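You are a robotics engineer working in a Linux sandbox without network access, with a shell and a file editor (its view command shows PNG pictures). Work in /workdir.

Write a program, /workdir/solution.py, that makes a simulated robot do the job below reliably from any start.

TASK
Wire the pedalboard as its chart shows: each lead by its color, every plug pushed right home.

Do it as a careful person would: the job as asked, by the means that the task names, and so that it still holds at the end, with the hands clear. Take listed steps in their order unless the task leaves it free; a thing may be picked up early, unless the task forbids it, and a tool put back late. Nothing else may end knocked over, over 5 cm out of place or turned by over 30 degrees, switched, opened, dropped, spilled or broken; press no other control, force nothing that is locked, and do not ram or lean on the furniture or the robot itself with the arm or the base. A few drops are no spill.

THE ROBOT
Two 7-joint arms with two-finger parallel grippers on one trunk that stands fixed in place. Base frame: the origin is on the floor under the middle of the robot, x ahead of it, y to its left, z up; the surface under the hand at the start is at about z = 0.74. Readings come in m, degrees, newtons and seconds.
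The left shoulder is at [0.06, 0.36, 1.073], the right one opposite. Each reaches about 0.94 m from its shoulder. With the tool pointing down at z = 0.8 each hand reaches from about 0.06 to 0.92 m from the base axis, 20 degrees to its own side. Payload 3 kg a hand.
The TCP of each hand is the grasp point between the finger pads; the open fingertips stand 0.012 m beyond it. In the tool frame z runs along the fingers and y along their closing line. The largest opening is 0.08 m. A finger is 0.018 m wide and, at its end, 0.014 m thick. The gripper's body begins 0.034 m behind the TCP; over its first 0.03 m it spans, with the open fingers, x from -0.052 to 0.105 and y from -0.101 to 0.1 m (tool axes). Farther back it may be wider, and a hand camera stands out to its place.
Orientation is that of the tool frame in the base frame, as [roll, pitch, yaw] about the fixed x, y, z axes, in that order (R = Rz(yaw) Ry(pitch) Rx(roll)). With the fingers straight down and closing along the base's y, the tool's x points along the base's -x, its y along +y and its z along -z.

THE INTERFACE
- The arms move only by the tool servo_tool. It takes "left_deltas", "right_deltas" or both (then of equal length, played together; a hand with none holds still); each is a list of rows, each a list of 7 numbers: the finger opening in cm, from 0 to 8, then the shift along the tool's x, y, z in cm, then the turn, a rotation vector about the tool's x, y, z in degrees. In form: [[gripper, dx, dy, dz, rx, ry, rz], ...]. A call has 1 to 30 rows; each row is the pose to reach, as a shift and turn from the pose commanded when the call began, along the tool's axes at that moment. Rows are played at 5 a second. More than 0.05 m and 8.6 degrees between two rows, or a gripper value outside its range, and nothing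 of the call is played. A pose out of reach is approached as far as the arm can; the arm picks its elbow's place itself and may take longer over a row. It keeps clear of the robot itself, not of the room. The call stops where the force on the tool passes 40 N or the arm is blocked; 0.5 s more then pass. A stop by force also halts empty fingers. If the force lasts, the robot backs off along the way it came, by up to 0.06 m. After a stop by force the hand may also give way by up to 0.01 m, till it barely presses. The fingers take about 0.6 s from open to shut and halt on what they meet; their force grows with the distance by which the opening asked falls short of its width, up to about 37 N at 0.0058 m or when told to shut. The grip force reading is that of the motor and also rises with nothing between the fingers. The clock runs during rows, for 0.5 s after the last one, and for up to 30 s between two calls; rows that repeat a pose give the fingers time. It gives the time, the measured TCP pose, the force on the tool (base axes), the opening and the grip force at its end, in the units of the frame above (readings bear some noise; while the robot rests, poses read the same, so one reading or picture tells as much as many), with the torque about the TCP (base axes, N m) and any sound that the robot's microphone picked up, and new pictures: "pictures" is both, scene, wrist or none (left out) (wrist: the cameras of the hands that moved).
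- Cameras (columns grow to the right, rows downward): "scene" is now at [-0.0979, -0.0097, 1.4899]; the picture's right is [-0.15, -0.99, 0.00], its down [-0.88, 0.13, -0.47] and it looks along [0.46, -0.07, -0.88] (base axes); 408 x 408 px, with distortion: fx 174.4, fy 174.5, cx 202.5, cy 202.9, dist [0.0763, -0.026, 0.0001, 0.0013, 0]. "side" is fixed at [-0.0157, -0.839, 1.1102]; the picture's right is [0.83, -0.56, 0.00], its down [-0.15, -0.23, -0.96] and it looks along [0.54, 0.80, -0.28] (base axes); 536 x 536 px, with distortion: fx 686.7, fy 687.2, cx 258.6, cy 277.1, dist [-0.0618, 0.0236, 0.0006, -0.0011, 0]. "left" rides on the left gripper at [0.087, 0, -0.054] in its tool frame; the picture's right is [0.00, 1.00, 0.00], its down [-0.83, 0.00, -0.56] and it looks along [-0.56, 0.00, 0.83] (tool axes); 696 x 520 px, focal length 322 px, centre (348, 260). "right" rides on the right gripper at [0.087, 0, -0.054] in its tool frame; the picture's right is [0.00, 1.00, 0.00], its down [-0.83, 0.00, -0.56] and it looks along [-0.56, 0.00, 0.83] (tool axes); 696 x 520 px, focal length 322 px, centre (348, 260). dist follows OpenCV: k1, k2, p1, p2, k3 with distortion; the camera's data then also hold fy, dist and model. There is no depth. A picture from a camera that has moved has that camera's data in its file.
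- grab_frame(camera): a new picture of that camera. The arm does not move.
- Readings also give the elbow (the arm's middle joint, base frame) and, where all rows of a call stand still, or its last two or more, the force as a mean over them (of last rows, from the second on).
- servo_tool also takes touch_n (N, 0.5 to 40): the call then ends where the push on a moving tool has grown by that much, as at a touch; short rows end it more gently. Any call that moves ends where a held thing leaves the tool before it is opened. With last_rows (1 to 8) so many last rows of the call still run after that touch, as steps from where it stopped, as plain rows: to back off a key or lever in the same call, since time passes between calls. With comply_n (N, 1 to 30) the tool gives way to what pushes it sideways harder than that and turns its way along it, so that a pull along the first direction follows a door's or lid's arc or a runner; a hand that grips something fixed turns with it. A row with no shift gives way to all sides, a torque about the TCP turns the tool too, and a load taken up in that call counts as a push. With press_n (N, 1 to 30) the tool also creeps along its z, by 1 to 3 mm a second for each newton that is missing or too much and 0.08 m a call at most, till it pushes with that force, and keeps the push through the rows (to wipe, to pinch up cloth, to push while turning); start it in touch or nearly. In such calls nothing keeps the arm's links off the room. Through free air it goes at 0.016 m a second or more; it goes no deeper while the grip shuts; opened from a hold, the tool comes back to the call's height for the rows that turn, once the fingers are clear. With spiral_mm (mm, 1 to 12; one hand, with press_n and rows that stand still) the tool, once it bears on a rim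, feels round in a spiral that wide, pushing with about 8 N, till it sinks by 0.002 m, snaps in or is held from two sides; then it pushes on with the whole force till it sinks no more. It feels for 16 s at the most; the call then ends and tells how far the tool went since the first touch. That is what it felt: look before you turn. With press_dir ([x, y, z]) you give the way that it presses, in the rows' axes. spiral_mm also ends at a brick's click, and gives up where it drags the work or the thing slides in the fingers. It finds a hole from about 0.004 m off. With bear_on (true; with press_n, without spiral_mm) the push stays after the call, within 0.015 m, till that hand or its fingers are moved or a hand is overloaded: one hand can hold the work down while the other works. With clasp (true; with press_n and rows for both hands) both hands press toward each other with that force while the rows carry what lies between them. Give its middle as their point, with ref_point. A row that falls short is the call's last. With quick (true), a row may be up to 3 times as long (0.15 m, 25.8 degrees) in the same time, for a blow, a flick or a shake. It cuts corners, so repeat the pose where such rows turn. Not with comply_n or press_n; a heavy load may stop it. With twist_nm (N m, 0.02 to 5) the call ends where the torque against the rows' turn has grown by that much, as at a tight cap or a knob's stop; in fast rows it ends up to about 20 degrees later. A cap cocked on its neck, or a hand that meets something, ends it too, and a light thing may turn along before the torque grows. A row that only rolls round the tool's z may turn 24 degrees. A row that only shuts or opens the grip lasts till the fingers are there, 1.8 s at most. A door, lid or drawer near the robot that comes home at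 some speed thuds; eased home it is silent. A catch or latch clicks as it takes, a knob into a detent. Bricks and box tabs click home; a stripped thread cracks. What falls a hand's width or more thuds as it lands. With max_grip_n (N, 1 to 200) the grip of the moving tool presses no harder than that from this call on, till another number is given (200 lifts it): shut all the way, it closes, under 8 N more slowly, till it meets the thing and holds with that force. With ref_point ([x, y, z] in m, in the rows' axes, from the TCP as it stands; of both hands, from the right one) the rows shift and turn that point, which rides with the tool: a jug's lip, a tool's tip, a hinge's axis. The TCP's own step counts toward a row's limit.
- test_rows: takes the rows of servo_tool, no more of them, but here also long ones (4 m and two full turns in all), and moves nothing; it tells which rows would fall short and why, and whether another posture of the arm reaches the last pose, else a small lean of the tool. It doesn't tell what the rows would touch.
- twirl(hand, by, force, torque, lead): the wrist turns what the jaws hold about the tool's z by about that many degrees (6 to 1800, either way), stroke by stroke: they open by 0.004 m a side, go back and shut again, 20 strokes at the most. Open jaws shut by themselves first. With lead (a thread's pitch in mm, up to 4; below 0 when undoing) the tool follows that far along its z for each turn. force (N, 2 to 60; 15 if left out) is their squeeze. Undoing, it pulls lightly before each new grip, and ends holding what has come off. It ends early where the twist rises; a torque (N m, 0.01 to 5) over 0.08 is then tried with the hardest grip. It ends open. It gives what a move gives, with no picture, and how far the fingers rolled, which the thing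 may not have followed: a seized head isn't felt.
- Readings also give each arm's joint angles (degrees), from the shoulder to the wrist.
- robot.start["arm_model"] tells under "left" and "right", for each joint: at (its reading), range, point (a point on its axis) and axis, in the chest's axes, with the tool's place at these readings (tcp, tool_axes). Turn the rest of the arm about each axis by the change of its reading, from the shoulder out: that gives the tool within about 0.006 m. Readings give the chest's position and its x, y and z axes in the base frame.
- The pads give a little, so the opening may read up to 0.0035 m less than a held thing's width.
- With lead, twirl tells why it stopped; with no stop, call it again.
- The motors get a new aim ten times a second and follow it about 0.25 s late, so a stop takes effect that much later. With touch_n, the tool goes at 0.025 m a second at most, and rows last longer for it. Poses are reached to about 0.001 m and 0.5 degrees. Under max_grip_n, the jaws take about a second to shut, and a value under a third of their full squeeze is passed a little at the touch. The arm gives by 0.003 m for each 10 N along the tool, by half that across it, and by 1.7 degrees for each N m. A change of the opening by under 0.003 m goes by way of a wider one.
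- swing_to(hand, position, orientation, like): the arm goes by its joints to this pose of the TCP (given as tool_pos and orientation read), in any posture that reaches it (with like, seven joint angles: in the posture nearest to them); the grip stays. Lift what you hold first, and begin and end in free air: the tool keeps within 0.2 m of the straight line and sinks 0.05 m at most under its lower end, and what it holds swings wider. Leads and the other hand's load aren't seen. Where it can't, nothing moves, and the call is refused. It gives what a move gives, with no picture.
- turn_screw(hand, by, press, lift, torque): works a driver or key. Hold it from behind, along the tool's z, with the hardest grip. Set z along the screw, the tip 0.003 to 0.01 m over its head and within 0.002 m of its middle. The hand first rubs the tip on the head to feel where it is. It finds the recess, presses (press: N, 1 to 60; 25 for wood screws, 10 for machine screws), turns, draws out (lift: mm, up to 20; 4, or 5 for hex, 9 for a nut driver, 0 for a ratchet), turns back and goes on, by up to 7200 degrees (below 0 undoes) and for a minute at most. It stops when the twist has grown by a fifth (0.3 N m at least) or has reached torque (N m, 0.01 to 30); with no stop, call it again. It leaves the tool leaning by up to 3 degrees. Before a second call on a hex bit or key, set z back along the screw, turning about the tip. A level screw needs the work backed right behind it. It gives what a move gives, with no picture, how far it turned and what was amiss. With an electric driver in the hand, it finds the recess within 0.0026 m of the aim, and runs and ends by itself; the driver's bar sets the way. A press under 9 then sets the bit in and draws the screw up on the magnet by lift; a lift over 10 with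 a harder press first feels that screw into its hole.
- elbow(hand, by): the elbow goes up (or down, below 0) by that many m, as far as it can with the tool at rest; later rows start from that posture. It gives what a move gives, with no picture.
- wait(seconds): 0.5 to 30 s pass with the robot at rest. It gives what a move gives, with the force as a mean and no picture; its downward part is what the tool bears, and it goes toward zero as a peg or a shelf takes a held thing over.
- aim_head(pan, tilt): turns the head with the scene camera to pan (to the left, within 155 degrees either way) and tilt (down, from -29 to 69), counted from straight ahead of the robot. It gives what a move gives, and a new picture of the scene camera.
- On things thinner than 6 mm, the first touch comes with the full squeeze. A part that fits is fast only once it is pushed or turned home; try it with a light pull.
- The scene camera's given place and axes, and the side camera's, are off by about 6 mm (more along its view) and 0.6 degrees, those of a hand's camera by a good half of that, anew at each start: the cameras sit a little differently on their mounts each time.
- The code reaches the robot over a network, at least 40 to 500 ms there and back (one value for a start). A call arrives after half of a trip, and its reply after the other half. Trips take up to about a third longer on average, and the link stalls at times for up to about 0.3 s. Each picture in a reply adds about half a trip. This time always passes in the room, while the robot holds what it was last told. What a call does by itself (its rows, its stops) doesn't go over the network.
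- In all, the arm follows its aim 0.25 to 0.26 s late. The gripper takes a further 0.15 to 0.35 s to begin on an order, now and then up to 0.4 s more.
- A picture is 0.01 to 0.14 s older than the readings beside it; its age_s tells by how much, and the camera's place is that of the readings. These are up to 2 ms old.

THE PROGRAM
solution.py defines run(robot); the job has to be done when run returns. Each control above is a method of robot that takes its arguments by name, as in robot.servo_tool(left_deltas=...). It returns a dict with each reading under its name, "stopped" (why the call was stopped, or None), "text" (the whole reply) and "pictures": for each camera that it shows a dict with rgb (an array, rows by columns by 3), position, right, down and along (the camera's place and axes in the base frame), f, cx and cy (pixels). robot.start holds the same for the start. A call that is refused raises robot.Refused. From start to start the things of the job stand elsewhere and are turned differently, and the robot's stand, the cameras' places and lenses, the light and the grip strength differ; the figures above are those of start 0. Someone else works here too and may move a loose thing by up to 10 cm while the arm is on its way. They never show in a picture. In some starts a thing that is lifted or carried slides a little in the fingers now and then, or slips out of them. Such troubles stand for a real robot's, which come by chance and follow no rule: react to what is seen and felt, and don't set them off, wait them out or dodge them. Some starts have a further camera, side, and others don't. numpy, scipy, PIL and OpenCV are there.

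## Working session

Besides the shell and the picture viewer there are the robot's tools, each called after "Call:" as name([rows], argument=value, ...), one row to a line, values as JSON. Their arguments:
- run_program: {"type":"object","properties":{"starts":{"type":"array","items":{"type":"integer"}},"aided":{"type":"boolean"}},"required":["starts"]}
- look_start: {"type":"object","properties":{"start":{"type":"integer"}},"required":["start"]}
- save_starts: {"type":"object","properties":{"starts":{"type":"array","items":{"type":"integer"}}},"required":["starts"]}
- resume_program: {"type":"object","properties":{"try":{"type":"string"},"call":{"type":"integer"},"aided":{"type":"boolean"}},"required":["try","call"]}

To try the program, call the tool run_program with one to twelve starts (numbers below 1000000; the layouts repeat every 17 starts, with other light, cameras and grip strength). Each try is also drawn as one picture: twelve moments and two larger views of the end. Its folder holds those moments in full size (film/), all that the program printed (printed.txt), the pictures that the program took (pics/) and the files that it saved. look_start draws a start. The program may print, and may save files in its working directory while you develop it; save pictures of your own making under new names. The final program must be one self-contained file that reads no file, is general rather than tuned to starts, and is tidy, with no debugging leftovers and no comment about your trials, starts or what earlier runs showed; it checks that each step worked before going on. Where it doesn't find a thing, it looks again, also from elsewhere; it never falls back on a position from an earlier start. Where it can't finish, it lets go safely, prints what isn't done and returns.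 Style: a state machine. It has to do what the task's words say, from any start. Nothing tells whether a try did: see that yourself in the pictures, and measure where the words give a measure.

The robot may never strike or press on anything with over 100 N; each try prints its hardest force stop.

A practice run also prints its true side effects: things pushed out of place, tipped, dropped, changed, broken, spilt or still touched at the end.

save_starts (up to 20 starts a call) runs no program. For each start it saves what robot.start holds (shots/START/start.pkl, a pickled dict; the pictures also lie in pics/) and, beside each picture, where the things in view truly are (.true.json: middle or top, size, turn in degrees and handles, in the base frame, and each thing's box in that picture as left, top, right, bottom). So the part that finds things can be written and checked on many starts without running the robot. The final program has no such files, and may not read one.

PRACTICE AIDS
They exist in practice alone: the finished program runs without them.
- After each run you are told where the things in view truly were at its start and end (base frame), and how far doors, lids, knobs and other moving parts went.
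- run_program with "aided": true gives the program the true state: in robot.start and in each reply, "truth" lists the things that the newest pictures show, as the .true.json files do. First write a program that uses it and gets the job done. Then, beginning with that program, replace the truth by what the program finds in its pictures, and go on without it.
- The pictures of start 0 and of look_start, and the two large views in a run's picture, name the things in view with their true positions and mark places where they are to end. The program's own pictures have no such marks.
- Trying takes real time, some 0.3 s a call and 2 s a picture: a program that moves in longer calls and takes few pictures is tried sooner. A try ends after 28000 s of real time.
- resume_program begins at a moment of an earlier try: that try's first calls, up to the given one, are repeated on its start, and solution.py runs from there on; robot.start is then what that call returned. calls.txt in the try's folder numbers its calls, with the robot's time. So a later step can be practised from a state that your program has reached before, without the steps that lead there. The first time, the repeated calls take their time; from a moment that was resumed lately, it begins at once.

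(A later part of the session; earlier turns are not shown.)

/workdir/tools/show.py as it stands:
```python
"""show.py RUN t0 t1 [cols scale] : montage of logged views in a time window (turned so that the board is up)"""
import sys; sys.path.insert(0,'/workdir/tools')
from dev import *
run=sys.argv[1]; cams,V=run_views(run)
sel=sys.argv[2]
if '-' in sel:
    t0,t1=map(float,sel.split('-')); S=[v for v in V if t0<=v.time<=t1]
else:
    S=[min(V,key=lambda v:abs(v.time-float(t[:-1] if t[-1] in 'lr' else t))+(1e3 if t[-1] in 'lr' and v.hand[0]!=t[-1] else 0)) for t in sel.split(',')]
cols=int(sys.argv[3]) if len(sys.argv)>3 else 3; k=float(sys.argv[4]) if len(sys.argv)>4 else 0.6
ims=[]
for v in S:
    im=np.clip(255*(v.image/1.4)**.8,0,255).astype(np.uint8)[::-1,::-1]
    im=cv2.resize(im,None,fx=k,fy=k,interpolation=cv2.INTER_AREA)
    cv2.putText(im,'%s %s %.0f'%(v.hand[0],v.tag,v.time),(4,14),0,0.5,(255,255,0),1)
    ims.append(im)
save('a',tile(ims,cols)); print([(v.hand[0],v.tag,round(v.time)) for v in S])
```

```bash
cd /workdir && cat runs/015_start10/printed.txt | head -20; for s in 0 1 8; do python3 tools/brief.py 015_start$s | cut -c1-300; done; for s in 0 1 2 3 4 5 7 8 10 11; do echo "-- $s"; grep seats runs/015_start$s/log.txt | tail -2; done
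```

```text
Not done: green plug into chorus out, green plug into delay in.
##### 015_start0
 59: R green 11 (d34 y-82 h6 yaw-79 p0 s1.00) [body skew-64 tilt24 open71 behind-3 z16 cost3.5] fit[body skew-64 tilt23 open71 behind-3 z16 cost3.4] shut 12.5 h(5.5 12. -22.3).59 LAY_DOWN place [-100. -75.] -10.0 0.3
 117: R green 11 (d111 y-126 h6 yaw-53 p0 s0.97) [body skew0 tilt4 open21 behind-2 z14 cost1.0] fit[body skew0 tilt1 open27 behind2 z16 cost1.5] shut 12.0 h(2. 8.3 -1.8).80 h(2.2 8.4 -1.5).00 P30/18*
 183: R green 10 (d153 y-41 h6 yaw102 p0 s0.95) [body skew0 tilt4 open27 behind2 z17 cost1.5] fit[body skew0 tilt-5 open27 behind2 z17 cost1.5] shut 12.1 h(2.6 8.3 -2.5).95 h(2.9 8.3 -1.7).95 P30/14*
 253: R red 6 (d185 y123 h6 yaw94 p0 s1.00) [body skew0 tilt4 open25 behind2 z17 cost2.5] fit[body skew0 tilt2 open25 behind2 z17 cost2.5] shut 9.7 h(2.2 11.5 -2.6).98 LAY_DOWN place [-150. 120.] 70.0 0.3
 307: R red 6 (d151 y122 h6 yaw74 p0 s1.00) [body skew0 tilt4 open25 behind2 z14 cost0.0] fit[body skew0 tilt2 open25 behind2 z14 cost0.0] shut 9.8 h(1.1 8.4 -1.3).91 h(1.3 8.4 -0.7).00 P10/22*
 380: R red 12 (d129 y-276 h6 yaw-83 p0 s0.89) [body skew-58 tilt4 open62 behind-2 z14 cost2.3] fit[body skew-24 tilt4 open35 behind1 z14 cost1.0] shut 9.7 h(5.6 9.1 -2.6).75 h(6.3 9.5 -2.2).89 P10/19*
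 448: L blue 8 (d168 y-151 h6 yaw-89 p0 s1.00) [body skew0 tilt4 open21 behind2 z14 cost0.6] fit[body skew0 tilt1 open21 behind-2 z14 cost0.8] shut 12.2 h(-1.9 6.9 -2.3).93 h(-1.7 6.9 -1.9).91 P31/13*
 515: R blue 4 (d207 y170 h6 yaw101 p0 s1.00) [body skew0 tilt4 open27 behind-2 z14 cost0.3] fit[body skew0 tilt1 open27 behind2 z13 cost0.0] shut 12.6 h(3. 6.3 -1.9).82 h(2.8 5.8 -1.1).93 P30/18*
 590: R orange 1 (d267 y224 h6 yaw97 p0 s1.00) [body skew0 tilt4 open27 behind2 z14 cost0.0] !! swing refused right it found no way there; nothing moved fit[body skew0 tilt3 open27 behind2 z14 cost0.0] shut 12.5 h(1.8 7.2 -4.4).89 h(2.1 7.5 -4.1).80 P32/14*
 seats{1: -2.0} 667: L orange 2 INDIRECT (d220 y110 h6 yaw-138 p0 s1.00) [cable skew0 tilt4 open18 behind53 z14 cost4.8] cable 0.87 [0. 0. 0.] shut 3.4 lifted False 3.4 over 0.00 [4.3 0.3 -1.5] PUT_BACK FAILED
 seats{1: -2.0} 718: L orange 2 INDIRECT (d221 y111 h6 yaw-138 p0 s1.00) [cable skew0 tilt4 open18 behind63 z14 cost4.9] cable 0.86 [-0.5 0.5 0.] shut 3.7 lifted False 3.7 over 0.00 [3.9 1.2 -1.8] PUT_BACK FAILED
 seats{1: -2.0} 763: L orange 2 (d228 y116 h6 yaw-140 p0 s1.00) [body skew0 tilt4 open27 behind-2 z14 cost0.3] fit[body skew0 tilt-8 open27 behind-2 z15 cost0.6] shut 12.1 h(-3.2 3.9 -3.1).77 h(-2.9 4. -3.1).98 P31/18*
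 seats{1: -2.0, 2: -2.0} 830: R white 3 (d205 y139 h6 yaw89 p0 s0.96) [body skew0 tilt4 open25 behind2 z14 cost0.0] fit[body skew0 tilt3 open25 behind2 z14 cost0.0] shut 9.6 h(2.2 9.2 -3.8).93 h(1.8 8.9 -3.8).00 P9/22*
 seats{1: -2.0} 901: L white 7 (d209 y-123 h6 yaw-102 p0 s0.99) [body skew0 tilt4 open25 behind2 z14 cost0.0] !! swing refused left it found no way there; nothing moved fit[body skew0 tilt3 open25 behind2 z14 cost0.0] shut 9.9 h(1.5 8. -3.5).98 h(1.2 7.7 -3.2).95 spiral 8.3 [-6.4 2.1 -0.1] snap
 seats{2: -2.0} 970: R purple 5 INDIRECT (d52 y75 h6 yaw84 p0 s1.00) [rake skew0 tilt24 open0 behind49 z16 cost4.6] cable 0.66 [-0.5 0. 0.] RAKE
 seats{1: -2.0} 1009: L purple 9 INDIRECT (d102 y-269 h6 yaw-86 p0 s0.82) [cable skew51 tilt4 open50 behind39 z14 cost7.3] !! swing refused left it found no way there; nothing moved !! move failed in move swing None {'left': array([1. , 10. , 2. , 2.8, -0.1, -0.])} {'left': array([50., 71., 50., 45.
 seats{1: -2.0} 1028: R purple 9 (d102 y-269 h6 yaw-85 p0 s0.83) [body skew-24 tilt4 open35 behind1 z14 cost7.5] fit[body skew-24 tilt3 open35 behind1 z14 cost1.5] shut 10.0 h(4. 9.4 -3.1).80 h(4.2 9.5 -2.4).95 P10/18*
 seats{1: -2.0} 1100: L purple 5 INDIRECT (d128 y57 h6 yaw37 p0 s0.65) [cable skew0 tilt4 open17 behind59 z14 cost4.9] cable 0.71 [0. 0. 0.] shut 2.1 LAY_DOWN place [-150. 105.] 50.0 0.8
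 1146: R purple 5 (d150 y106 h6 yaw51 p0 s1.00) [body skew0 tilt4 open25 behind2 z14 cost0.0] fit[body skew0 tilt2 open25 behind2 z14 cost0.0] shut 9.5 h(1.8 8.1 -2.7).91 h(2.2 8.3 -2.1).86 P10/19*
 seats{1: -2.0, 2: -2.0, 7: 2.0} end 1208
##### 015_start1
 55: R purple 9 (d145 y-192 h6 yaw-102 p0 s0.90) [body skew0 tilt4 open25 behind2 z14 cost0.0] fit[body skew0 tilt2 open25 behind2 z14 cost0.0] shut 9.7 h(2.4 7. -3.9).82 h(2.5 6.7 -2.9).93 P11/21*
 160: R purple 5 (d81 y154 h6 yaw61 p0 s1.00) [body skew24 tilt4 open35 behind1 z17 cost3.7] fit[body skew12 tilt18 open29 behind6 z16 cost1.7] shut 10.1 h(-9. -1.1 -27.6).48 LAY_DOWN place [-150. 120.] 50.0 2.0 risen True over 0.47 risen True over 0.26
 219: R purple 5 (d146 y123 h6 yaw72 p0 s1.00) [body skew0 tilt4 open25 behind2 z17 cost2.5] fit[body skew0 tilt-3 open25 behind2 z17 cost2.5] shut 9.7 h(3.1 10.4 -2.8).89 h(3.5 10.4 -2.).00 P11/12*
 289: L green 11 (d114 y69 h6 yaw-106 p0 s0.96) [body skew-12 tilt4 open32 behind2 z17 cost2.0] fit[body skew0 tilt1 open27 behind-2 z16 cost2.0] shut 12.0 h(-1.2 9.1 -1.4).93 h(-0.6 9.3 -0.4).95 P32/12*
 368: R green 10 INDIRECT (d167 y-54 h6 yaw101 p0 s0.99) [cable skew0 tilt4 open18 behind63 z14 cost4.9] cable 0.78 [-0.5 -0.5 0.] shut 3.8 LAY_DOWN place [-140. -90.] 90.0 2.4
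 415: R green 10 (d151 y-77 h6 yaw88 p0 s0.98) [body skew0 tilt4 open27 behind2 z17 cost1.5] fit[body skew0 tilt2 open27 behind2 z17 cost1.5] shut 12.1 h(1.4 8.5 -6.6).91 h(2. 8.8 -6.).95 P31/14*
 480: R red 12 (d184 y-187 h6 yaw-102 p0 s1.00) [body skew-12 tilt4 open29 behind2 z14 cost0.5] fit[body skew0 tilt3 open25 behind2 z14 cost0.0] shut 9.9 h(1.2 8.1 -3.4).91 h(0.5 7.3 -3.1).00 spiral 7.3 [-5.7 -0.3 0.8] snap
 548: R red 6 (d132 y101 h6 yaw75 p0 s1.00) [body skew0 tilt4 open25 behind2 z14 cost0.0] fit[body skew0 tilt1 open25 behind2 z14 cost0.0] shut 9.7 h(2.6 8. -1.4).93 h(1.8 7.2 -1.).91 P10/21*
 616: L white 7 (d232 y-151 h6 yaw-103 p0 s0.95) [body skew0 tilt4 open25 behind2 z14 cost0.0] fit[body skew0 tilt3 open25 behind2 z14 cost0.0] shut 9.5 h(1.9 9.2 -2.4).93 h(1.4 8.7 -2.1).98 spiral 8.3 [-6.4 1.9 0.9] snap
 seats{7: 3.0} 686: R white 7 (d15 y-38 h46 yaw0 p0 s0.00) [seated skew0 tilt4 open16 behind3 z50 cost0.0] shut 10.1 P9/20 P12/19 P14/19 P16/21
 724: R white 7 (d13 y-38 h46 yaw0 p0 s0.00) [seated skew0 tilt4 open16 behind3 z50 cost0.0] shut 10.2 P9/16 P10/21 P12/21 P16/23 risen False over 0.00
 764: R white 3 (d178 y157 h6 yaw65 p0 s1.00) [body skew0 tilt4 open16 behind6 z14 cost1.8] fit[body skew0 tilt3 open16 behind6 z14 cost2.4] down True [-0.7 0.1 2.4] [-0.4 0.4 0.8] shut 9.7 h(6.4 11.2 -3.5).80 h(6.6 11.1 -2.5).89 P11/15*
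 826: L blue 8 (d188 y-71 h6 yaw-98 p0 s1.00) [body skew0 tilt4 open27 behind2 z14 cost0.0] fit[body skew0 tilt1 open27 behind2 z14 cost0.0] shut 12.2 h(2.6 6.1 -2.1).00 h(2.5 5.8 -1.5).00 P31/16*
 890: R blue 4 (d173 y178 h6 yaw89 p0 s1.00) [body skew0 tilt4 open27 behind2 z14 cost0.0] fit[body skew0 tilt1 open27 behind2 z14 cost0.0] shut 12.5 h(1.2 6.5 -1.9).93 h(1.8 6.7 -1.).00 P31/13*
 seats{9: 2.0} 956: R orange 1 (d194 y244 h6 yaw78 p0 s1.00) [body skew0 tilt4 open27 behind2 z14 cost0.0] fit[body skew0 tilt2 open27 behind2 z14 cost0.0] shut 12.7 h(1.6 7.8 -2.4).98 h(1.3 7.6 -2.5).00 P31/14*
 seats{9: 2.0, 1: -2.0} 1026: L orange 2 (d227 y118 h6 yaw-148 p0 s1.00) [body skew0 tilt4 open27 behind2 z14 cost0.0] fit[body skew0 tilt-3 open27 behind2 z14 cost0.0] shut 12.3 h(1.7 6.6 -2.1).98 h(2.2 6.9 -1.7).95 P29/12 P31/15*
 seats{9: 2.0, 7: 2.0, 3: 2.0, 1: -2.0} end 1094
##### 015_start10
 62: L green 11 (d58 y199 h6 yaw85 p0 s0.91) [body skew64 tilt14 open71 behind-3 z15 cost2.9] fit[body skew64 tilt14 open71 behind-3 z15 cost2.9] shut 12.7 h(10.7 5. -6.2).39 LAY_DOWN place [-90. 210.] 10.0 0.8
 119: L orange 1 (d211 y192 h6 yaw95 p0 s1.00) [body skew0 tilt4 open27 behind2 z14 cost0.0] fit[body skew0 tilt2 open27 behind2 z13 cost0.0] shut 12.5 h(2.2 6.4 -2.6).95 h(2. 6.3 -2.6).00 spiral 12.0 [-5.8 0.2 -0.3] P30/18*
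 seats{1: -2.0} 198: R orange 2 INDIRECT (d246 y193 h6 yaw182 p0 s0.99) [body skew0 tilt4 open27 behind2 z14 cost0.0] !! swing refused right it found no way there; nothing moved fit[body skew0 tilt-3 open27 behind2 z14 cost0.0] shut 12.6 h(1.1 6.4 -7.7).89 LAY_DOWN place [-210. 165.] -150.0 2.3
 seats{1: -2.0} 265: L orange 2 (d240 y158 h6 yaw-159 p0 s0.99) [body skew34 tilt4 open44 behind1 z14 cost1.4] !! move failed in move hover None {'left': array([-22. , 4.6, 70.7, 0.2, -6. , -0.2])} {'left': array([-127., -12., 133., 138., -164., -33., -23.])} FAILED
 seats{1: -2.0} 294: L orange 2 (d240 y158 h6 yaw-159 p0 s0.98) [body skew-58 tilt4 open62 behind-2 z14 cost2.3] fit[body skew-24 tilt-1 open38 behind1 z13 cost1.0] shut 12.2 h(-1.6 5.4 -9.7).80 h(-1.6 5.4 -9.6).98 P30/20*
 seats{1: -2.0, 2: -2.0} 371: R purple 9 (d73 y-298 h6 yaw-95 p0 s0.80) [body skew12 tilt4 open29 behind2 z14 cost0.5] fit[body skew12 tilt2 open29 behind2 z14 cost0.5] shut 10.1 h(2. 7.2 -3.2).82 h(2.2 7. -2.).98 P10/17*
 seats{1: -2.0, 2: -2.0} 468: L purple 5 (d50 y90 h6 yaw27 p0 s1.00) [body skew0 tilt24 open25 behind2 z16 cost0.6] fit[body skew0 tilt21 open25 behind2 z16 cost0.6] shut 9.9 h(1.3 11.2 -21.).82 h(-0.2 10.1 -21.2).86 spiral 6.2 [-7. 0.4 1.4] snap
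 seats{1: -2.0, 5: 2.0} 534: L blue 4 (d175 y189 h6 yaw99 p0 s1.00) [body skew0 tilt4 open27 behind2 z14 cost0.0] fit[body skew0 tilt1 open27 behind2 z13 cost0.0] shut 12.4 h(2.5 6.7 -1.3).95 h(2.5 7. -1.2).00 P31/20*
 seats{1: -2.0, 5: 2.5} 608: L purple 5 (d14 y38 h46 yaw0 p0 s0.00) [seated skew0 tilt4 open16 behind3 z50 cost0.0] shut 10.3 P10/18 P10/22 P13/23 P16/23
 seats{1: -2.0, 2: -2.0} 648: L purple 5 (d13 y38 h46 yaw0 p0 s0.00) [seated skew0 tilt4 open16 behind3 z50 cost0.0] shut 10.0 P10/18 P12/23 P15/23 P17/24
 seats{1: -2.0, 2: -2.0} 690: L blue 8 (d166 y-118 h6 yaw-54 p0 s1.00) [body skew0 tilt4 open27 behind2 z17 cost1.5] fit[body skew0 tilt2 open27 behind2 z16 cost1.5] down True [0.6 -0.1 -0.4] [0.3 -1.6 1.6] shut 12.2 h(2.8 9. -3.8).98 h(3. 8.9 -3.2).00 P30/17*
 seats{1: -2.0, 2: -2.0} 763: L red 12 (d123 y-150 h6 yaw-92 p0 s0.95) [body skew0 tilt4 open25 behind2 z14 cost0.0] fit[body skew0 tilt1 open25 behind2 z13 cost0.0] shut 10.1 h(2.1 7.1 -1.7).95 h(1.9 6.7 -1.4).00 P10/22*
 seats{1: -2.0, 2: -2.0} 836: L red 6 (d136 y129 h6 yaw85 p0 s0.87) [body skew0 tilt4 open25 behind2 z17 cost8.5] fit[body skew0 tilt3 open25 behind-2 z17 cost3.1] shut 3.8 LAY_DOWN place [-210. 60.] 70.0 2.1
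 seats{1: -2.0} 895: L red 6 (d137 y124 h6 yaw86 p0 s1.00) [body skew0 tilt4 open25 behind2 z14 cost0.2] fit[body skew0 tilt3 open25 behind2 z14 cost0.2] shut 10.0 h(1.4 8.6 -2.2).89 h(1. 8.3 -2.4).00 P10/18*
 seats{1: -2.0, 2: -2.0, 5: 2.0} 965: L green 11 (d7 y497 h6 yaw8 p0 s0.56) [body skew-34 tilt4 open44 behind-3 z14 cost1.6] FAILED
 seats{1: -2.0, 2: -2.0} 984: L white 7 (d187 y-224 h6 yaw-96 p0 s0.87) [body skew0 tilt4 open25 behind2 z14 cost0.0] fit[body skew0 tilt2 open25 behind2 z13 cost0.0] shut 10.1 h(2.9 9.1 -2.).95 h(2.3 8.5 -2.1).98 P10/18*
 seats{1: -2.0, 2: -2.0} 1054: L white 3 (d176 y152 h6 yaw64 p0 s0.98) [body skew0 tilt4 open25 behind2 z14 cost0.0] fit[body skew0 tilt2 open25 behind2 z13 cost0.0] shut 9.9 h(2.4 7.1 -1.6).98 h(2.4 7.2 -1.8).00 P10/21*
 seats{1: -2.0, 2: -2.0} 1120: L green 11 (d7 y498 h6 yaw8 p0 s0.55) [body skew-51 tilt4 open52 behind-1 z14 cost2.1] FAILED
 seats{1: -2.0, 3: 2.5} 1138: L white 3 (d14 y118 h46 yaw0 p0 s0.00) [seated skew0 tilt4 open16 behind3 z50 cost0.0] shut 9.8 P8/20 P11/22 P14/23 P17/25 risen False over 0.04 !! move failed in move withdraw stopped in row 2 (left hand): the force on the tool passed its limit at 40 N (the readings ar
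 seats{1: -2.0, 2: -2.0} 1184: L white 3 (d13 y118 h46 yaw0 p0 s0.00) [seated skew0 tilt4 open16 behind3 z50 cost0.0] shut 10.0 P9/19 P10/23 P14/23 P16/23 risen False over 0.06
 seats{2: -2.0, 3: 2.5} 1228: L white 3 (d14 y118 h46 yaw0 p0 s0.00) [seated skew0 tilt4 open16 behind3 z50 cost0.0] shut 9.6 P8/23 P11/23 P14/23 P17/24
 seats{1: -2.0, 2: -2.0} 1269: L green 11 (d7 y513 h6 yaw62 p0 s0.50) [body skew0 tilt4 open27 behind2 z14 cost0.0] FAILED
 seats{1: -2.0, 2: -2.0, 3: 2.0} 1287: L green 11 (d7 y513 h6 yaw63 p0 s0.52) [body skew-24 tilt4 open38 behind1 z14 cost1.0] FAILED
 seats{1: -2.0, 3: 2.0} 1306: L green 11 (d8 y513 h6 yaw62 p0 s0.50) [body skew24 tilt4 open38 behind1 z14 cost1.0] FAILED
 end 1316
##### 015_start11
 58: R green 11 (d123 y223 h6 yaw93 p0 s0.88) [body skew0 tilt4 open27 behind2 z14 cost0.0] fit[body skew0 tilt1 open27 behind2 z13 cost0.0] shut 12.5 h(0.3 7. -1.9).84 h(0.7 6.8 -1.).93 spiral 20.2 [-3.8 -3.1 0.2] P32/14*
 145: R green 10 (d149 y-51 h6 yaw98 p0 s0.94) [body skew0 tilt4 open27 behind2 z17 cost1.5] fit[body skew0 tilt-3 open27 behind2 z17 cost1.5] shut 12.2 h(2.2 10.2 -1.4).89 h(2.5 10.1 -0.4).93 P31/17*
 212: R blue 8 INDIRECT (d38 y-109 h6 yaw-82 p0 s1.00) [rake skew0 tilt24 open0 behind63 z16 cost4.8] cable 0.88 [0. 0. 0.] RAKE
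 253: R red 12 (d128 y-132 h6 yaw-82 p0 s1.00) [body skew0 tilt4 open25 behind2 z17 cost2.5] fit[body skew0 tilt3 open25 behind2 z17 cost2.5] shut 9.8 h(3.6 11. -3.).91 h(3.4 10.6 -2.5).00 P10/19*
 317: R red 6 (d162 y115 h6 yaw93 p0 s1.00) [body skew0 tilt4 open25 behind2 z14 cost0.0] fit[body skew0 tilt2 open25 behind2 z14 cost0.0] shut 9.8 h(1.3 9.3 -2.7).95 h(1.4 9.1 -1.4).93 spiral 9.2 [-6.6 -1.4 1.1] snap
 388: R purple 9 (d131 y-244 h6 yaw-100 p0 s0.71) [body skew0 tilt4 open25 behind2 z14 cost0.0] fit[body skew0 tilt1 open25 behind2 z13 cost0.1] shut 10.2 h(1. 7.4 -2.1).89 h(0.9 7.1 -1.2).98 spiral 8.5 [-6.9 0.2 1.2] snap
 495: R purple 5 (d97 y92 h6 yaw8 p0 s0.97) [body skew0 tilt4 open25 behind2 z14 cost0.0] fit[body skew0 tilt4 open25 behind2 z14 cost0.0] shut 9.9 h(1.6 7.7 -4.8).66 h(2. 7.6 -3.2).75 P10/19*
 556: L orange 2 (d236 y17 h6 yaw-88 p0 s1.00) [body skew0 tilt4 open27 behind2 z17 cost1.5] fit[body skew0 tilt4 open27 behind2 z17 cost1.5] shut 12.2 h(2. 10.1 -4.9).91 h(2. 9.9 -4.4).95 P31/19*
 seats{6: 2.0, 2: -2.0} 630: R orange 1 (d225 y225 h6 yaw146 p0 s1.00) [body skew0 tilt4 open27 behind2 z14 cost0.0] fit[body skew0 tilt-5 open27 behind2 z14 cost0.0] shut 12.3 h(4.4 5. 1.1).91 h(4.6 5.1 1.4).98 P30/13*
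 seats{2: -2.0, 1: -2.0} 702: R white 3 (d217 y115 h6 yaw92 p0 s0.99) [body skew0 tilt4 open25 behind2 z14 cost0.0] fit[body skew0 tilt2 open25 behind2 z14 cost0.0] shut 9.7 h(2.4 4.7 13.2).61 LAY_DOWN place [-190. 90.] 70.0 0.3
 seats{5: 2.0, 2: -2.0, 1: -2.0} 751: R white 3 (d189 y90 h6 yaw71 p0 s0.93) [body skew0 tilt4 open25 behind2 z14 cost0.0] fit[body skew0 tilt2 open25 behind2 z14 cost0.0] shut 9.9 h(2.3 8.1 -1.5).89 h(1.9 7.6 -1.2).91 spiral 9.8 [-6.7 -1.2 0.2] snap
 seats{2: -2.0, 1: -2.0} 819: L white 7 (d217 y-125 h6 yaw-113 p0 s0.97) [body skew0 tilt4 open25 behind2 z14 cost0.0] fit[body skew0 tilt2 open25 behind2 z14 cost0.0] shut 9.9 h(1.5 9.7 -2.2).89 h(1.3 9.2 -1.6).95 spiral 8.8 [-6.3 0.8 1.4] snap
 seats{5: 2.0, 2: -2.0, 1: -2.0} 889: R blue 8 INDIRECT (d89 y-110 h6 yaw-91 p0 s0.95) [cable skew-51 tilt24 open47 behind53 z16 cost10.4] cable 0.83 [0. 0. 0.] down True [1.3 0.1 1.9] [0.6 -0.3 2.3] shut 1.9 LAY_DOWN place [-180. -75.] -50.0 0.9 conveyed False 1.8 [4.7 0.2 -2.8] PUT_BACK FAILED
 seats{1: -2.0, 7: None} 934: L blue 4 (d82 y246 h6 yaw92 p0 s1.00) [body skew58 tilt24 open62 behind-2 z16 cost9.5] fit[body skew58 tilt24 open61 behind2 z16 cost3.6] shut 6.1 LAY_DOWN place [-120. 240.] 30.0 0.4
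 seats{2: -2.0, 1: -2.0, 7: None} 989: L blue 8 INDIRECT (d108 y-55 h6 yaw-50 p0 s0.68) [cable skew0 tilt4 open18 behind93 z14 cost5.3] cable 0.83 [-1. 0. 0.] shut 3.5 LAY_DOWN place [-180. -45.] -50.0 0.6
 seats{7: None} 1036: L blue 8 (d189 y-62 h6 yaw-51 p0 s0.99) [body skew0 tilt4 open27 behind2 z14 cost0.0] fit[body skew0 tilt1 open27 behind2 z14 cost0.0] shut 12.5 h(1.8 7.1 -1.3).82 h(1.4 6.9 -1.6).98 P31/21*
 seats{1: -2.0, 7: 6.0, 8: -2.0} 1100: L white 7 (d18 y-38 h46 yaw0 p0 s0.00) [seated skew0 tilt4 open16 behind3 z50 cost0.0] FAILED
 seats{9: 2.0, 7: 6.0} 1109: L white 7 (d18 y-38 h46 yaw0 p0 s0.00) [seated skew0 tilt4 open16 behind3 z50 cost0.0] FAILED
 seats{9: 2.0, 2: -2.0, 1: -2.0, 7: 5.5, 8: -2.0} 1118: L white 7 (d17 y-38 h46 yaw0 p0 s0.00) [seated skew0 tilt4 open16 behind3 z50 cost0.0] FAILED
 seats{2: -2.0, 1: -2.0, 7: 6.5, 8: -2.0} 1127: L white 7 (d18 y-38 h46 yaw0 p0 s0.00) [seated skew0 tilt4 open16 behind3 z50 cost0.0] FAILED
 seats{9: 2.0, 2: -2.0, 1: -2.0, 7: 6.0} 1135: L white 7 (d18 y-38 h46 yaw0 p0 s0.00) [seated skew0 tilt4 open16 behind3 z50 cost0.0] FAILED
 seats{9: 2.0, 2: -2.0, 1: -2.0, 7: 5.5, 8: -2.0} 1144: L white 7 (d17 y-38 h46 yaw0 p0 s0.00) [seated skew0 tilt4 open16 behind3 z50 cost0.0] FAILED
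 seats{9: 2.0, 2: -2.0, 1: -2.0, 7: 5.5, 8: -2.0} 1154: L white 7 (d17 y-38 h46 yaw0 p0 s0.00) [seated skew0 tilt4 open16 behind3 z50 cost0.0] FAILED
 seats{2: -2.0, 1: -2.0, 7: 6.0, 8: -2.0} 1161: L white 7 (d18 y-38 h46 yaw0 p0 s0.00) [seated skew0 tilt4 open16 behind3 z50 cost0.0] FAILED
 end 1166
##### 015_start8
 55: L blue 8 (d170 y-93 h6 yaw-98 p0 s1.00) [body skew0 tilt4 open27 behind2 z14 cost0.0] fit[body skew0 tilt1 open27 behind2 z14 cost0.0] shut 12.2 h(2.5 6.8 -2.1).89 h(2.5 6.7 -1.8).91 P31/12*
 126: R blue 4 (d151 y181 h6 yaw79 p0 s1.00) [body skew0 tilt4 open27 behind2 z14 cost0.0] fit[body skew0 tilt2 open27 behind2 z13 cost0.0] shut 12.2 h(2.5 6.1 -2.1).91 h(2.6 6.3 -0.5).95 P30/17*
 193: L red 12 (d149 y-184 h6 yaw-96 p0 s0.99) [body skew0 tilt4 open25 behind2 z14 cost0.0] fit[body skew0 tilt3 open25 behind2 z14 cost0.0] shut 9.7 h(1.3 8. -1.6).89 h(0.8 7.8 -1.9).91 P10/14*
 264: R red 6 (d129 y113 h6 yaw81 p0 s1.00) [body skew0 tilt14 open25 behind2 z15 cost0.5] fit[body skew0 tilt3 open25 behind6 z14 cost0.5] shut 9.7 h(5.2 8.4 -3.).80 h(5.4 8.3 -2.3).80 P10/20*
 327: R orange 1 (d171 y270 h6 yaw81 p0 s1.00) [body skew0 tilt4 open27 behind2 z14 cost0.0] !! swing refused right it found no way there; nothing moved fit[body skew0 tilt3 open27 behind2 z14 cost0.0] shut 12.3 h(3. 7.4 -3.).91 h(2.9 7.4 -3.).95 P31/14*
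 seats{1: -2.0} 400: L orange 2 (d217 y109 h6 yaw-138 p0 s1.00) [body skew0 tilt4 open27 behind2 z14 cost0.0] fit[body skew0 tilt-3 open27 behind2 z14 cost0.0] shut 12.0 h(0.3 4.5 -2.7).75 h(0.6 4.7 -2.6).93 P30/14*
 467: R white 3 (d170 y140 h6 yaw79 p0 s1.00) [body skew0 tilt4 open25 behind2 z14 cost0.0] fit[body skew0 tilt3 open25 behind2 z14 cost0.0] shut 9.6 h(0.8 6.3 7.3).66 LAY_DOWN place [-200. 135.] 70.0 0.2
 517: R white 3 (d201 y136 h6 yaw72 p0 s1.00) [body skew0 tilt4 open25 behind2 z14 cost0.0] fit[body skew0 tilt3 open25 behind2 z14 cost0.0] shut 9.9 h(3.5 6. 7.).77 LAY_DOWN place [-170. 135.] 70.0 0.2
 565: R white 3 (d171 y135 h6 yaw71 p0 s1.00) [body skew0 tilt4 open25 behind2 z14 cost0.0] fit[body skew0 tilt3 open25 behind2 z14 cost0.0] shut 9.4 h(1.6 8.5 -2.6).80 h(1.2 8.3 -2.7).00 P10/21*
 seats{2: -2.0} 632: L white 7 (d218 y-125 h6 yaw-112 p0 s1.00) [body skew0 tilt4 open25 behind2 z14 cost0.0] !! swing refused left it found no way there; nothing moved fit[body skew0 tilt3 open25 behind2 z14 cost0.0] shut 9.9 h(2.6 8.2 -3.).91 h(2.2 8. -3.).80 P10/18*
 seats{1: -2.0} 699: R green 11 INDIRECT (d61 y247 h6 yaw82 p0 s0.89) [rake skew0 tilt24 open0 behind73 z16 cost4.9] cable 0.77 [0. 0. 0.] down True [-0.1 -1.3 2.4] [-0.6 -0.9 0.8] RAKE
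 seats{4: -2.0, 1: -2.0} 733: R purple 5 INDIRECT (d58 y122 h6 yaw84 p0 s0.81) [rake skew0 tilt24 open0 behind69 z16 cost4.8] cable 0.69 [0. 0. 0.] RAKE
 seats{8: -2.0, 1: -2.0} 770: R green 11 (d117 y249 h6 yaw82 p0 s0.91) [body skew0 tilt4 open27 behind6 z14 cost0.3] fit[body skew0 tilt4 open27 behind2 z14 cost0.0] shut 12.3 h(2.1 7.1 -4.5).89 h(2.2 7.2 -4.4).95 P31/13*
 851: L green 10 INDIRECT (d242 y-190 h6 yaw-182 p0 s0.93) [body skew0 tilt4 open27 behind2 z14 cost0.0] !! swing refused left it found no way there; nothing moved !! move failed in move swing None {'left': array([21.1, 49.2, 11.1, 22.1, -1.1, 0.])} {'left': array([51., 23., 25., 115., -33., 52., -5
 872: L green 10 INDIRECT (d242 y-191 h6 yaw-182 p0 s0.92) [cable skew0 tilt4 open18 behind43 z14 cost4.7] !! swing refused left it found no way there; nothing moved cable 0.77 [0. 0. 0.] shut 3.4 LAY_DOWN place [-190. -90.] 130.0 2.5 risen True over 0.14
 seats{2: -2.0} 928: R green 10 (d196 y-87 h6 yaw119 p0 s0.99) [body skew0 tilt4 open27 behind2 z14 cost0.0] fit[body skew0 tilt-2 open27 behind2 z13 cost0.0] shut 12.1 h(1.5 5. -4.7).98 h(1.7 5.2 -4.4).95 P31/19*
 seats{1: -2.0} 996: R purple 5 (d120 y123 h6 yaw79 p0 s0.96) [body skew-12 tilt4 open23 behind2 z14 cost1.2] fit[body skew0 tilt-5 open25 behind-2 z14 cost0.8] shut 9.9 h(-2.4 9.2 4.7).93 LAY_DOWN place [-160. 135.] 70.0 0.3
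 1043: R purple 5 (d166 y136 h6 yaw72 p0 s0.98) [body skew0 tilt4 open25 behind2 z14 cost0.0] fit[body skew0 tilt3 open25 behind2 z14 cost0.0] shut 9.7 h(2.1 7.8 -3.).93 h(0.5 7. -4.).89 spiral 6.0 [-7.4 2.1 0.4] snap
 seats{5: 2.0} 1116: L purple 9 INDIRECT (d149 y-95 h6 yaw-38 p0 s0.79) [cable skew0 tilt4 open17 behind39 z14 cost4.6] cable 0.65 [0. -1. 0.] shut 1.5 LAY_DOWN place [-160. -195.] -50.0 0.9
 seats{8: -2.0, 1: -2.0, 2: -2.0, 5: 2.0} 1164: L purple 9 (d165 y-196 h6 yaw-68 p0 s0.97) [body skew0 tilt4 open25 behind2 z14 cost0.0] fit[body skew0 tilt1 open25 behind2 z14 cost0.0] shut 9.7 h(2.4 8.7 -1.4).86 h(1.9 8.1 -0.8).89 P10/17*
 seats{8: -2.0, 1: -2.0, 2: -2.0, 5: 2.0} end 1230
-- 0
   seats {11: -0.5, 10: 0.5, 6: 0.0, 12: 0.5, 8: -1.0, 4: 0.5, 1: -1.5, 2: -1.5, 3: 1.0, 7: 1.5, 9: 0.5}
   seats {11: -0.5, 10: 0.5, 6: 0.0, 12: 0.0, 8: -1.0, 4: 1.0, 1: -2.0, 2: -2.0, 3: 0.5, 7: 2.0, 9: 0.5, 5: 1.0}
-- 1
   seats {9: 2.0, 5: 1.5, 11: -1.0, 10: 0.0, 12: 0.5, 6: 0.5, 7: 1.5, 3: 1.0, 8: -0.5, 4: -0.5, 1: -2.0}
   seats {9: 2.0, 5: 1.5, 11: -1.0, 10: 0.0, 12: 0.5, 6: 1.5, 7: 2.0, 3: 2.0, 8: 0.0, 4: 0.0, 1: -2.0, 2: -1.0}
-- 2
   seats {3: 2.0, 7: 0.5, 8: -1.0, 4: -1.5, 1: -2.0, 2: -2.0}
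   seats {3: 2.5, 7: 0.5, 8: -1.0, 4: -1.5, 1: -1.5, 2: -2.0, 12: 0.0}
-- 3
   seats {8: 0.0, 4: 0.5, 11: 2.0, 10: 0.0, 3: 1.0, 7: 1.0, 12: 0.5, 6: 1.0, 2: -1.5}
   seats {8: 0.5, 4: 0.0, 11: 1.0, 10: 0.0, 3: 2.0, 7: 1.5, 12: 0.5, 6: 1.0, 2: -2.0}
-- 4
   seats {12: 0.5, 6: 0.5, 11: 0.0, 10: None, 1: -2.0, 2: None, 9: None, 7: 1.0, 3: None, 4: None, 8: None}
   seats {12: 0.5, 6: 1.0, 11: 0.0, 10: 0.0, 1: -2.0, 2: -2.0, 9: 2.0, 7: 1.0, 3: 0.0, 4: -0.5, 8: -0.5}
-- 5
   seats {12: -0.5, 6: 1.0, 9: 0.5, 5: 2.5, 8: -1.5, 4: -0.5, 3: 0.0, 7: 1.0, 1: -2.0, 2: -1.0}
   seats {12: 0.0, 6: 1.0, 9: 1.0, 5: 2.5, 8: -1.5, 4: -0.5, 3: 0.0, 7: 1.0, 1: -2.0, 2: -1.0}
-- 7
   seats {8: -1.5, 4: -0.5, 11: -0.5, 10: 0.0, 3: 1.0, 7: 0.5, 2: -2.0, 1: -2.0, 12: 1.0, 6: -0.5}
   seats {8: -2.0, 4: 0.0, 11: 0.0, 10: 0.0, 3: 0.0, 7: 0.5, 2: -2.0, 1: -2.0, 12: 0.5, 6: 0.0, 5: 3.0}
-- 8
   seats {8: -2.0, 4: -1.5, 12: -0.5, 6: 0.0, 1: -2.0, 2: -2.0, 3: 0.5, 7: 0.0, 11: -1.5, 10: -0.5, 5: 2.0}
   seats {8: -2.0, 4: -1.0, 12: -0.5, 6: 0.0, 1: -2.0, 2: -2.0, 3: 1.5, 7: 0.0, 11: -0.5, 10: -0.5, 5: 2.0, 9: 0.5}
-- 10
   seats {1: -2.0, 2: -2.0, 9: 1.0, 5: 1.5, 4: -1.0, 8: -1.0, 12: -1.0, 6: 0.0, 7: 0.0, 3: 2.0}
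   seats {1: -2.0, 2: -1.5, 9: 1.0, 5: 1.5, 4: -1.5, 8: -0.5, 12: -1.0, 6: 0.0, 7: 0.0, 3: 2.0}
-- 11
   seats {11: -0.5, 10: 0.0, 12: -0.5, 6: 1.5, 9: 2.0, 5: 1.0, 2: -2.0, 1: -2.0, 3: 0.5, 7: 5.5, 8: -2.0}
   seats {11: -0.5, 10: -0.5, 12: -1.5, 6: 1.5, 9: 1.5, 5: 1.0, 2: -2.0, 1: -2.0, 3: 0.0, 7: 6.0, 8: -2.0}
```

```bash
cd /workdir && python3 tools/maps.py 015_start10 0-400 3 1.6
```

```text
(no output)
```

View /workdir/view/a.png

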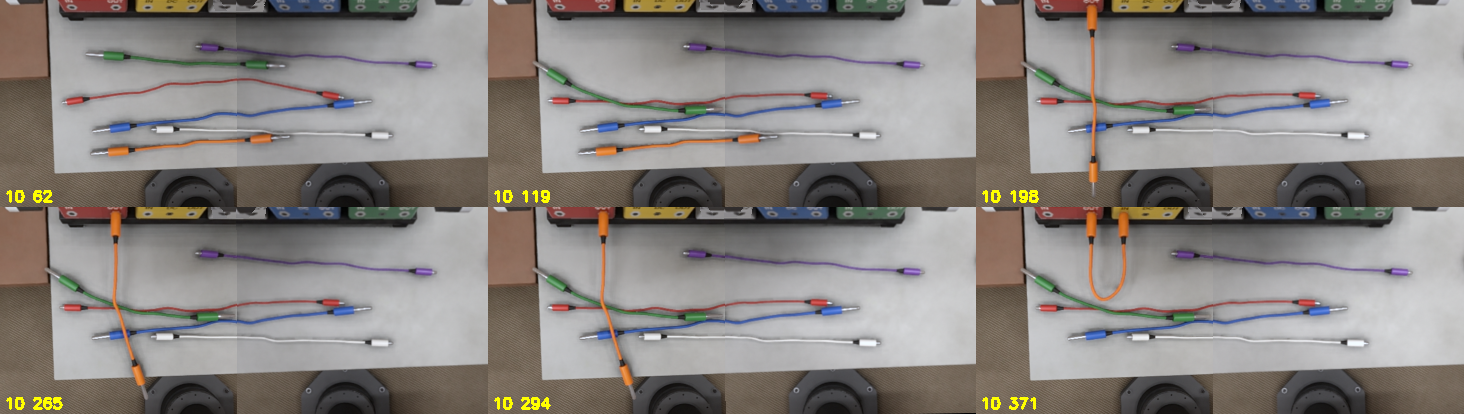

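```bash
cd /workdir && python3 tools/maps.py 015_start2 0-1030 4 2.0 && cp view/a.png view/b.png && python3 tools/maps.py 015_start4 600-1300 4 2.0
```

```text
(no output)
```

View /workdir/view/b.png

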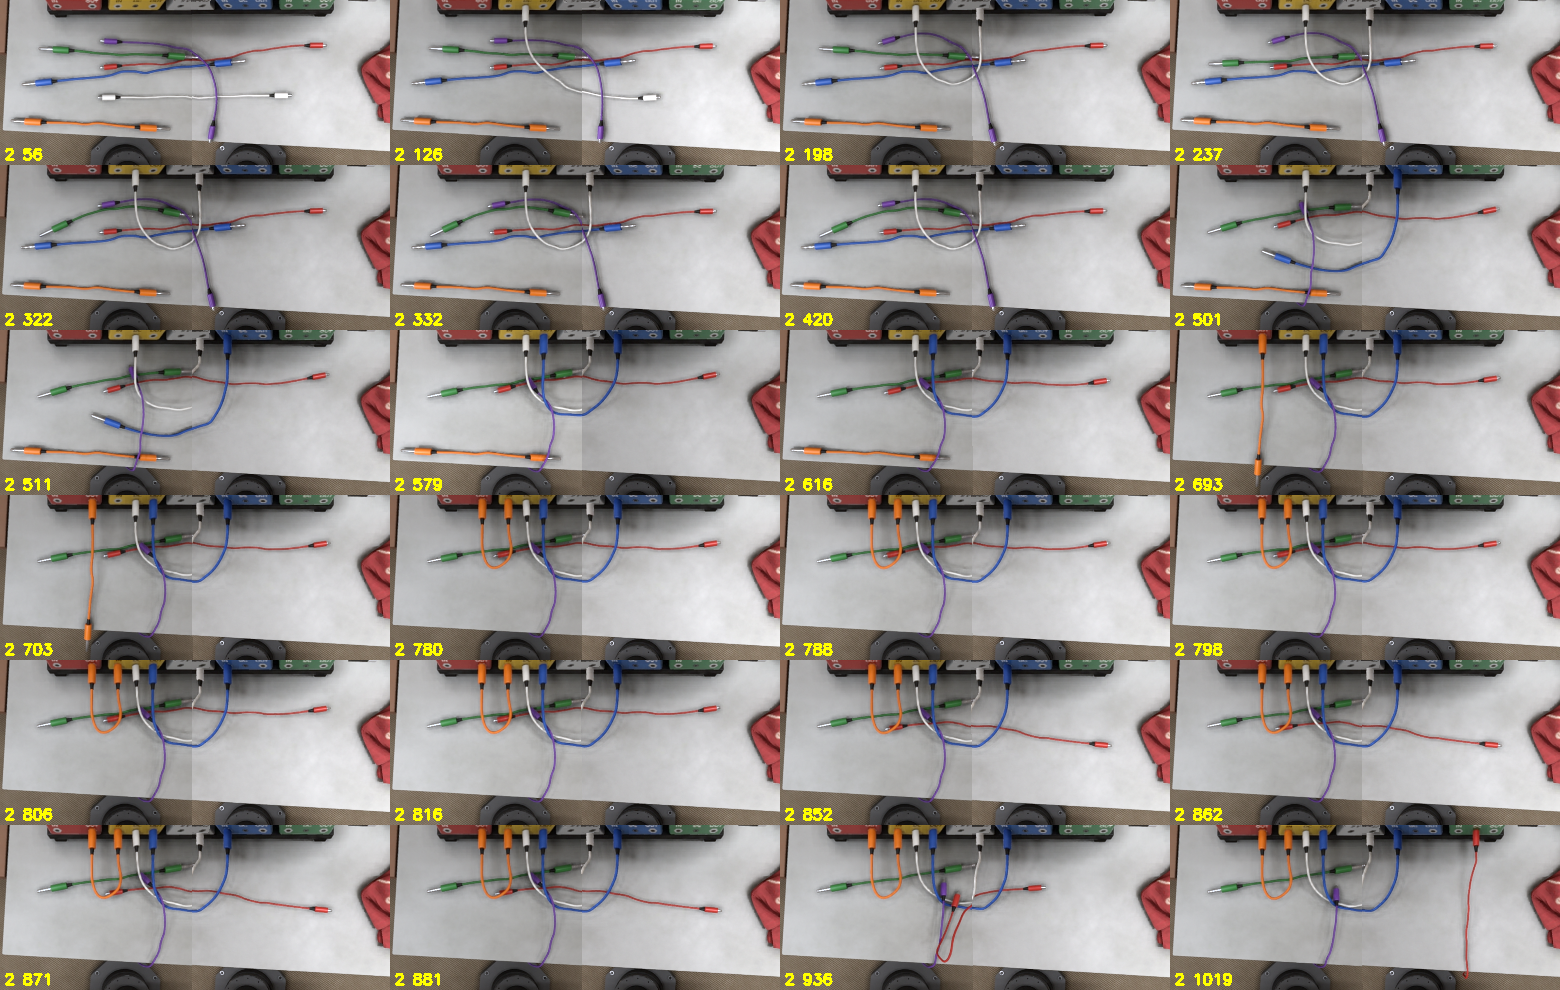

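View /workdir/view/a.png

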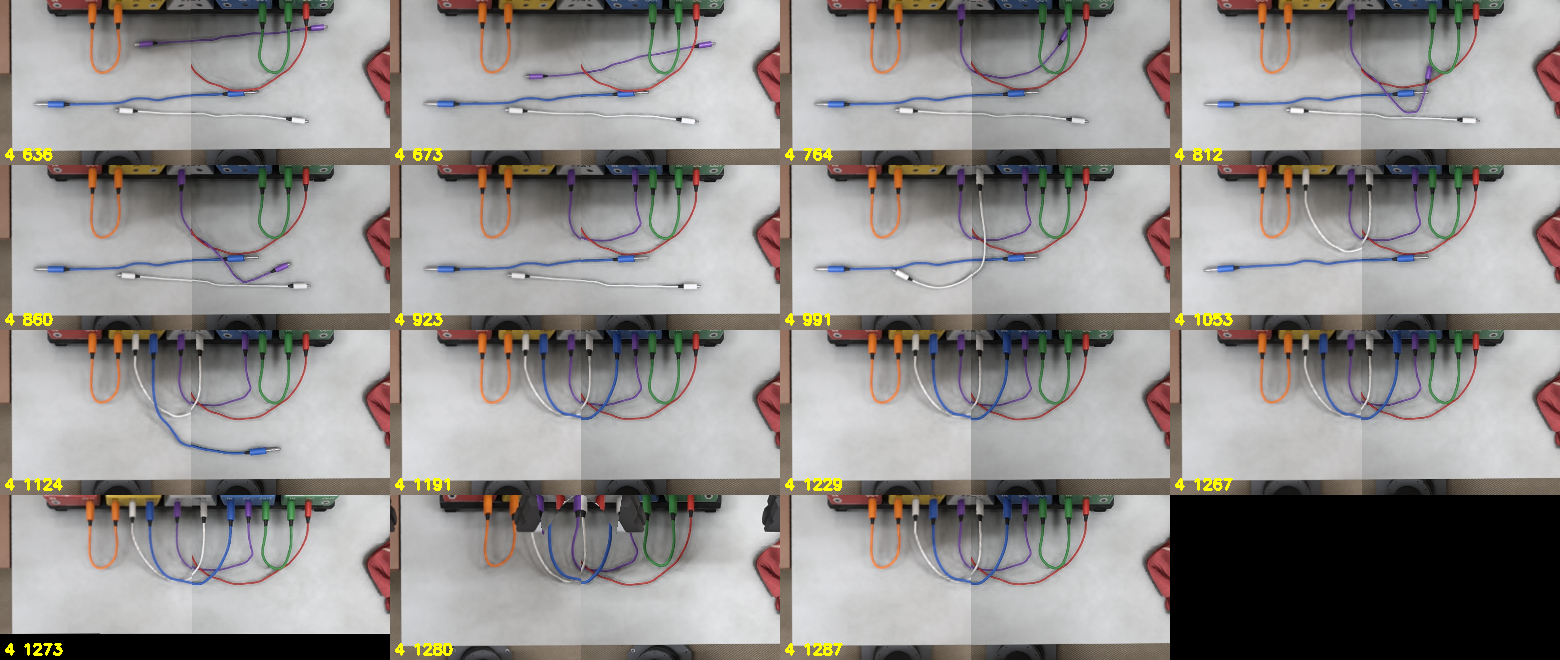

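```bash
cd /workdir && awk '/== approach t=150/,/== survey t=20/' runs/015_start3/log.txt | cut -c1-200 | head -40; python3 tools/show.py 015_start3 155-200 3 0.7; cp view/a.png view/b.png;  python3 tools/show.py 015_start3 650-700 3 0.7
```

```text
== approach t=150
  >> left blue 4 True (d114 y173 h6 yaw67 p0 s0.91) [body skew0 tilt4 open27 behind2 z17 cost1.5]
== measure_plug t=163
   fit (d115 y172 h7 yaw68 p-3 s0.95) [body skew0 tilt1 open27 behind2 z17 cost1.5]
== take t=167
   down False [-0.2  0.5  0.4] [-0.4  0.   0.3]
   shut 2.5 [ 2.   0.  17.6 -4. ] [-0.1  0.1 13.7]
== lift t=181
   lifted True 2.5 over 0.00 [ 0.  -0.  -0.3]
== lay_down t=186
   place [-150.  165.] 50.0 1.1
   conveyed True 2.5 [-0.8  1.3 -0.4]
== withdraw t=195
   risen True over 0.00
== survey t=202
[('l', 'measure_plug', 164), ('l', 'measure_plug', 167), ('l', 'lift', 186)]
[('l', 'measure_plug', 658), ('l', 'measure_plug', 661), ('l', 'lift', 679), ('l', 'withdraw', 695)]
```

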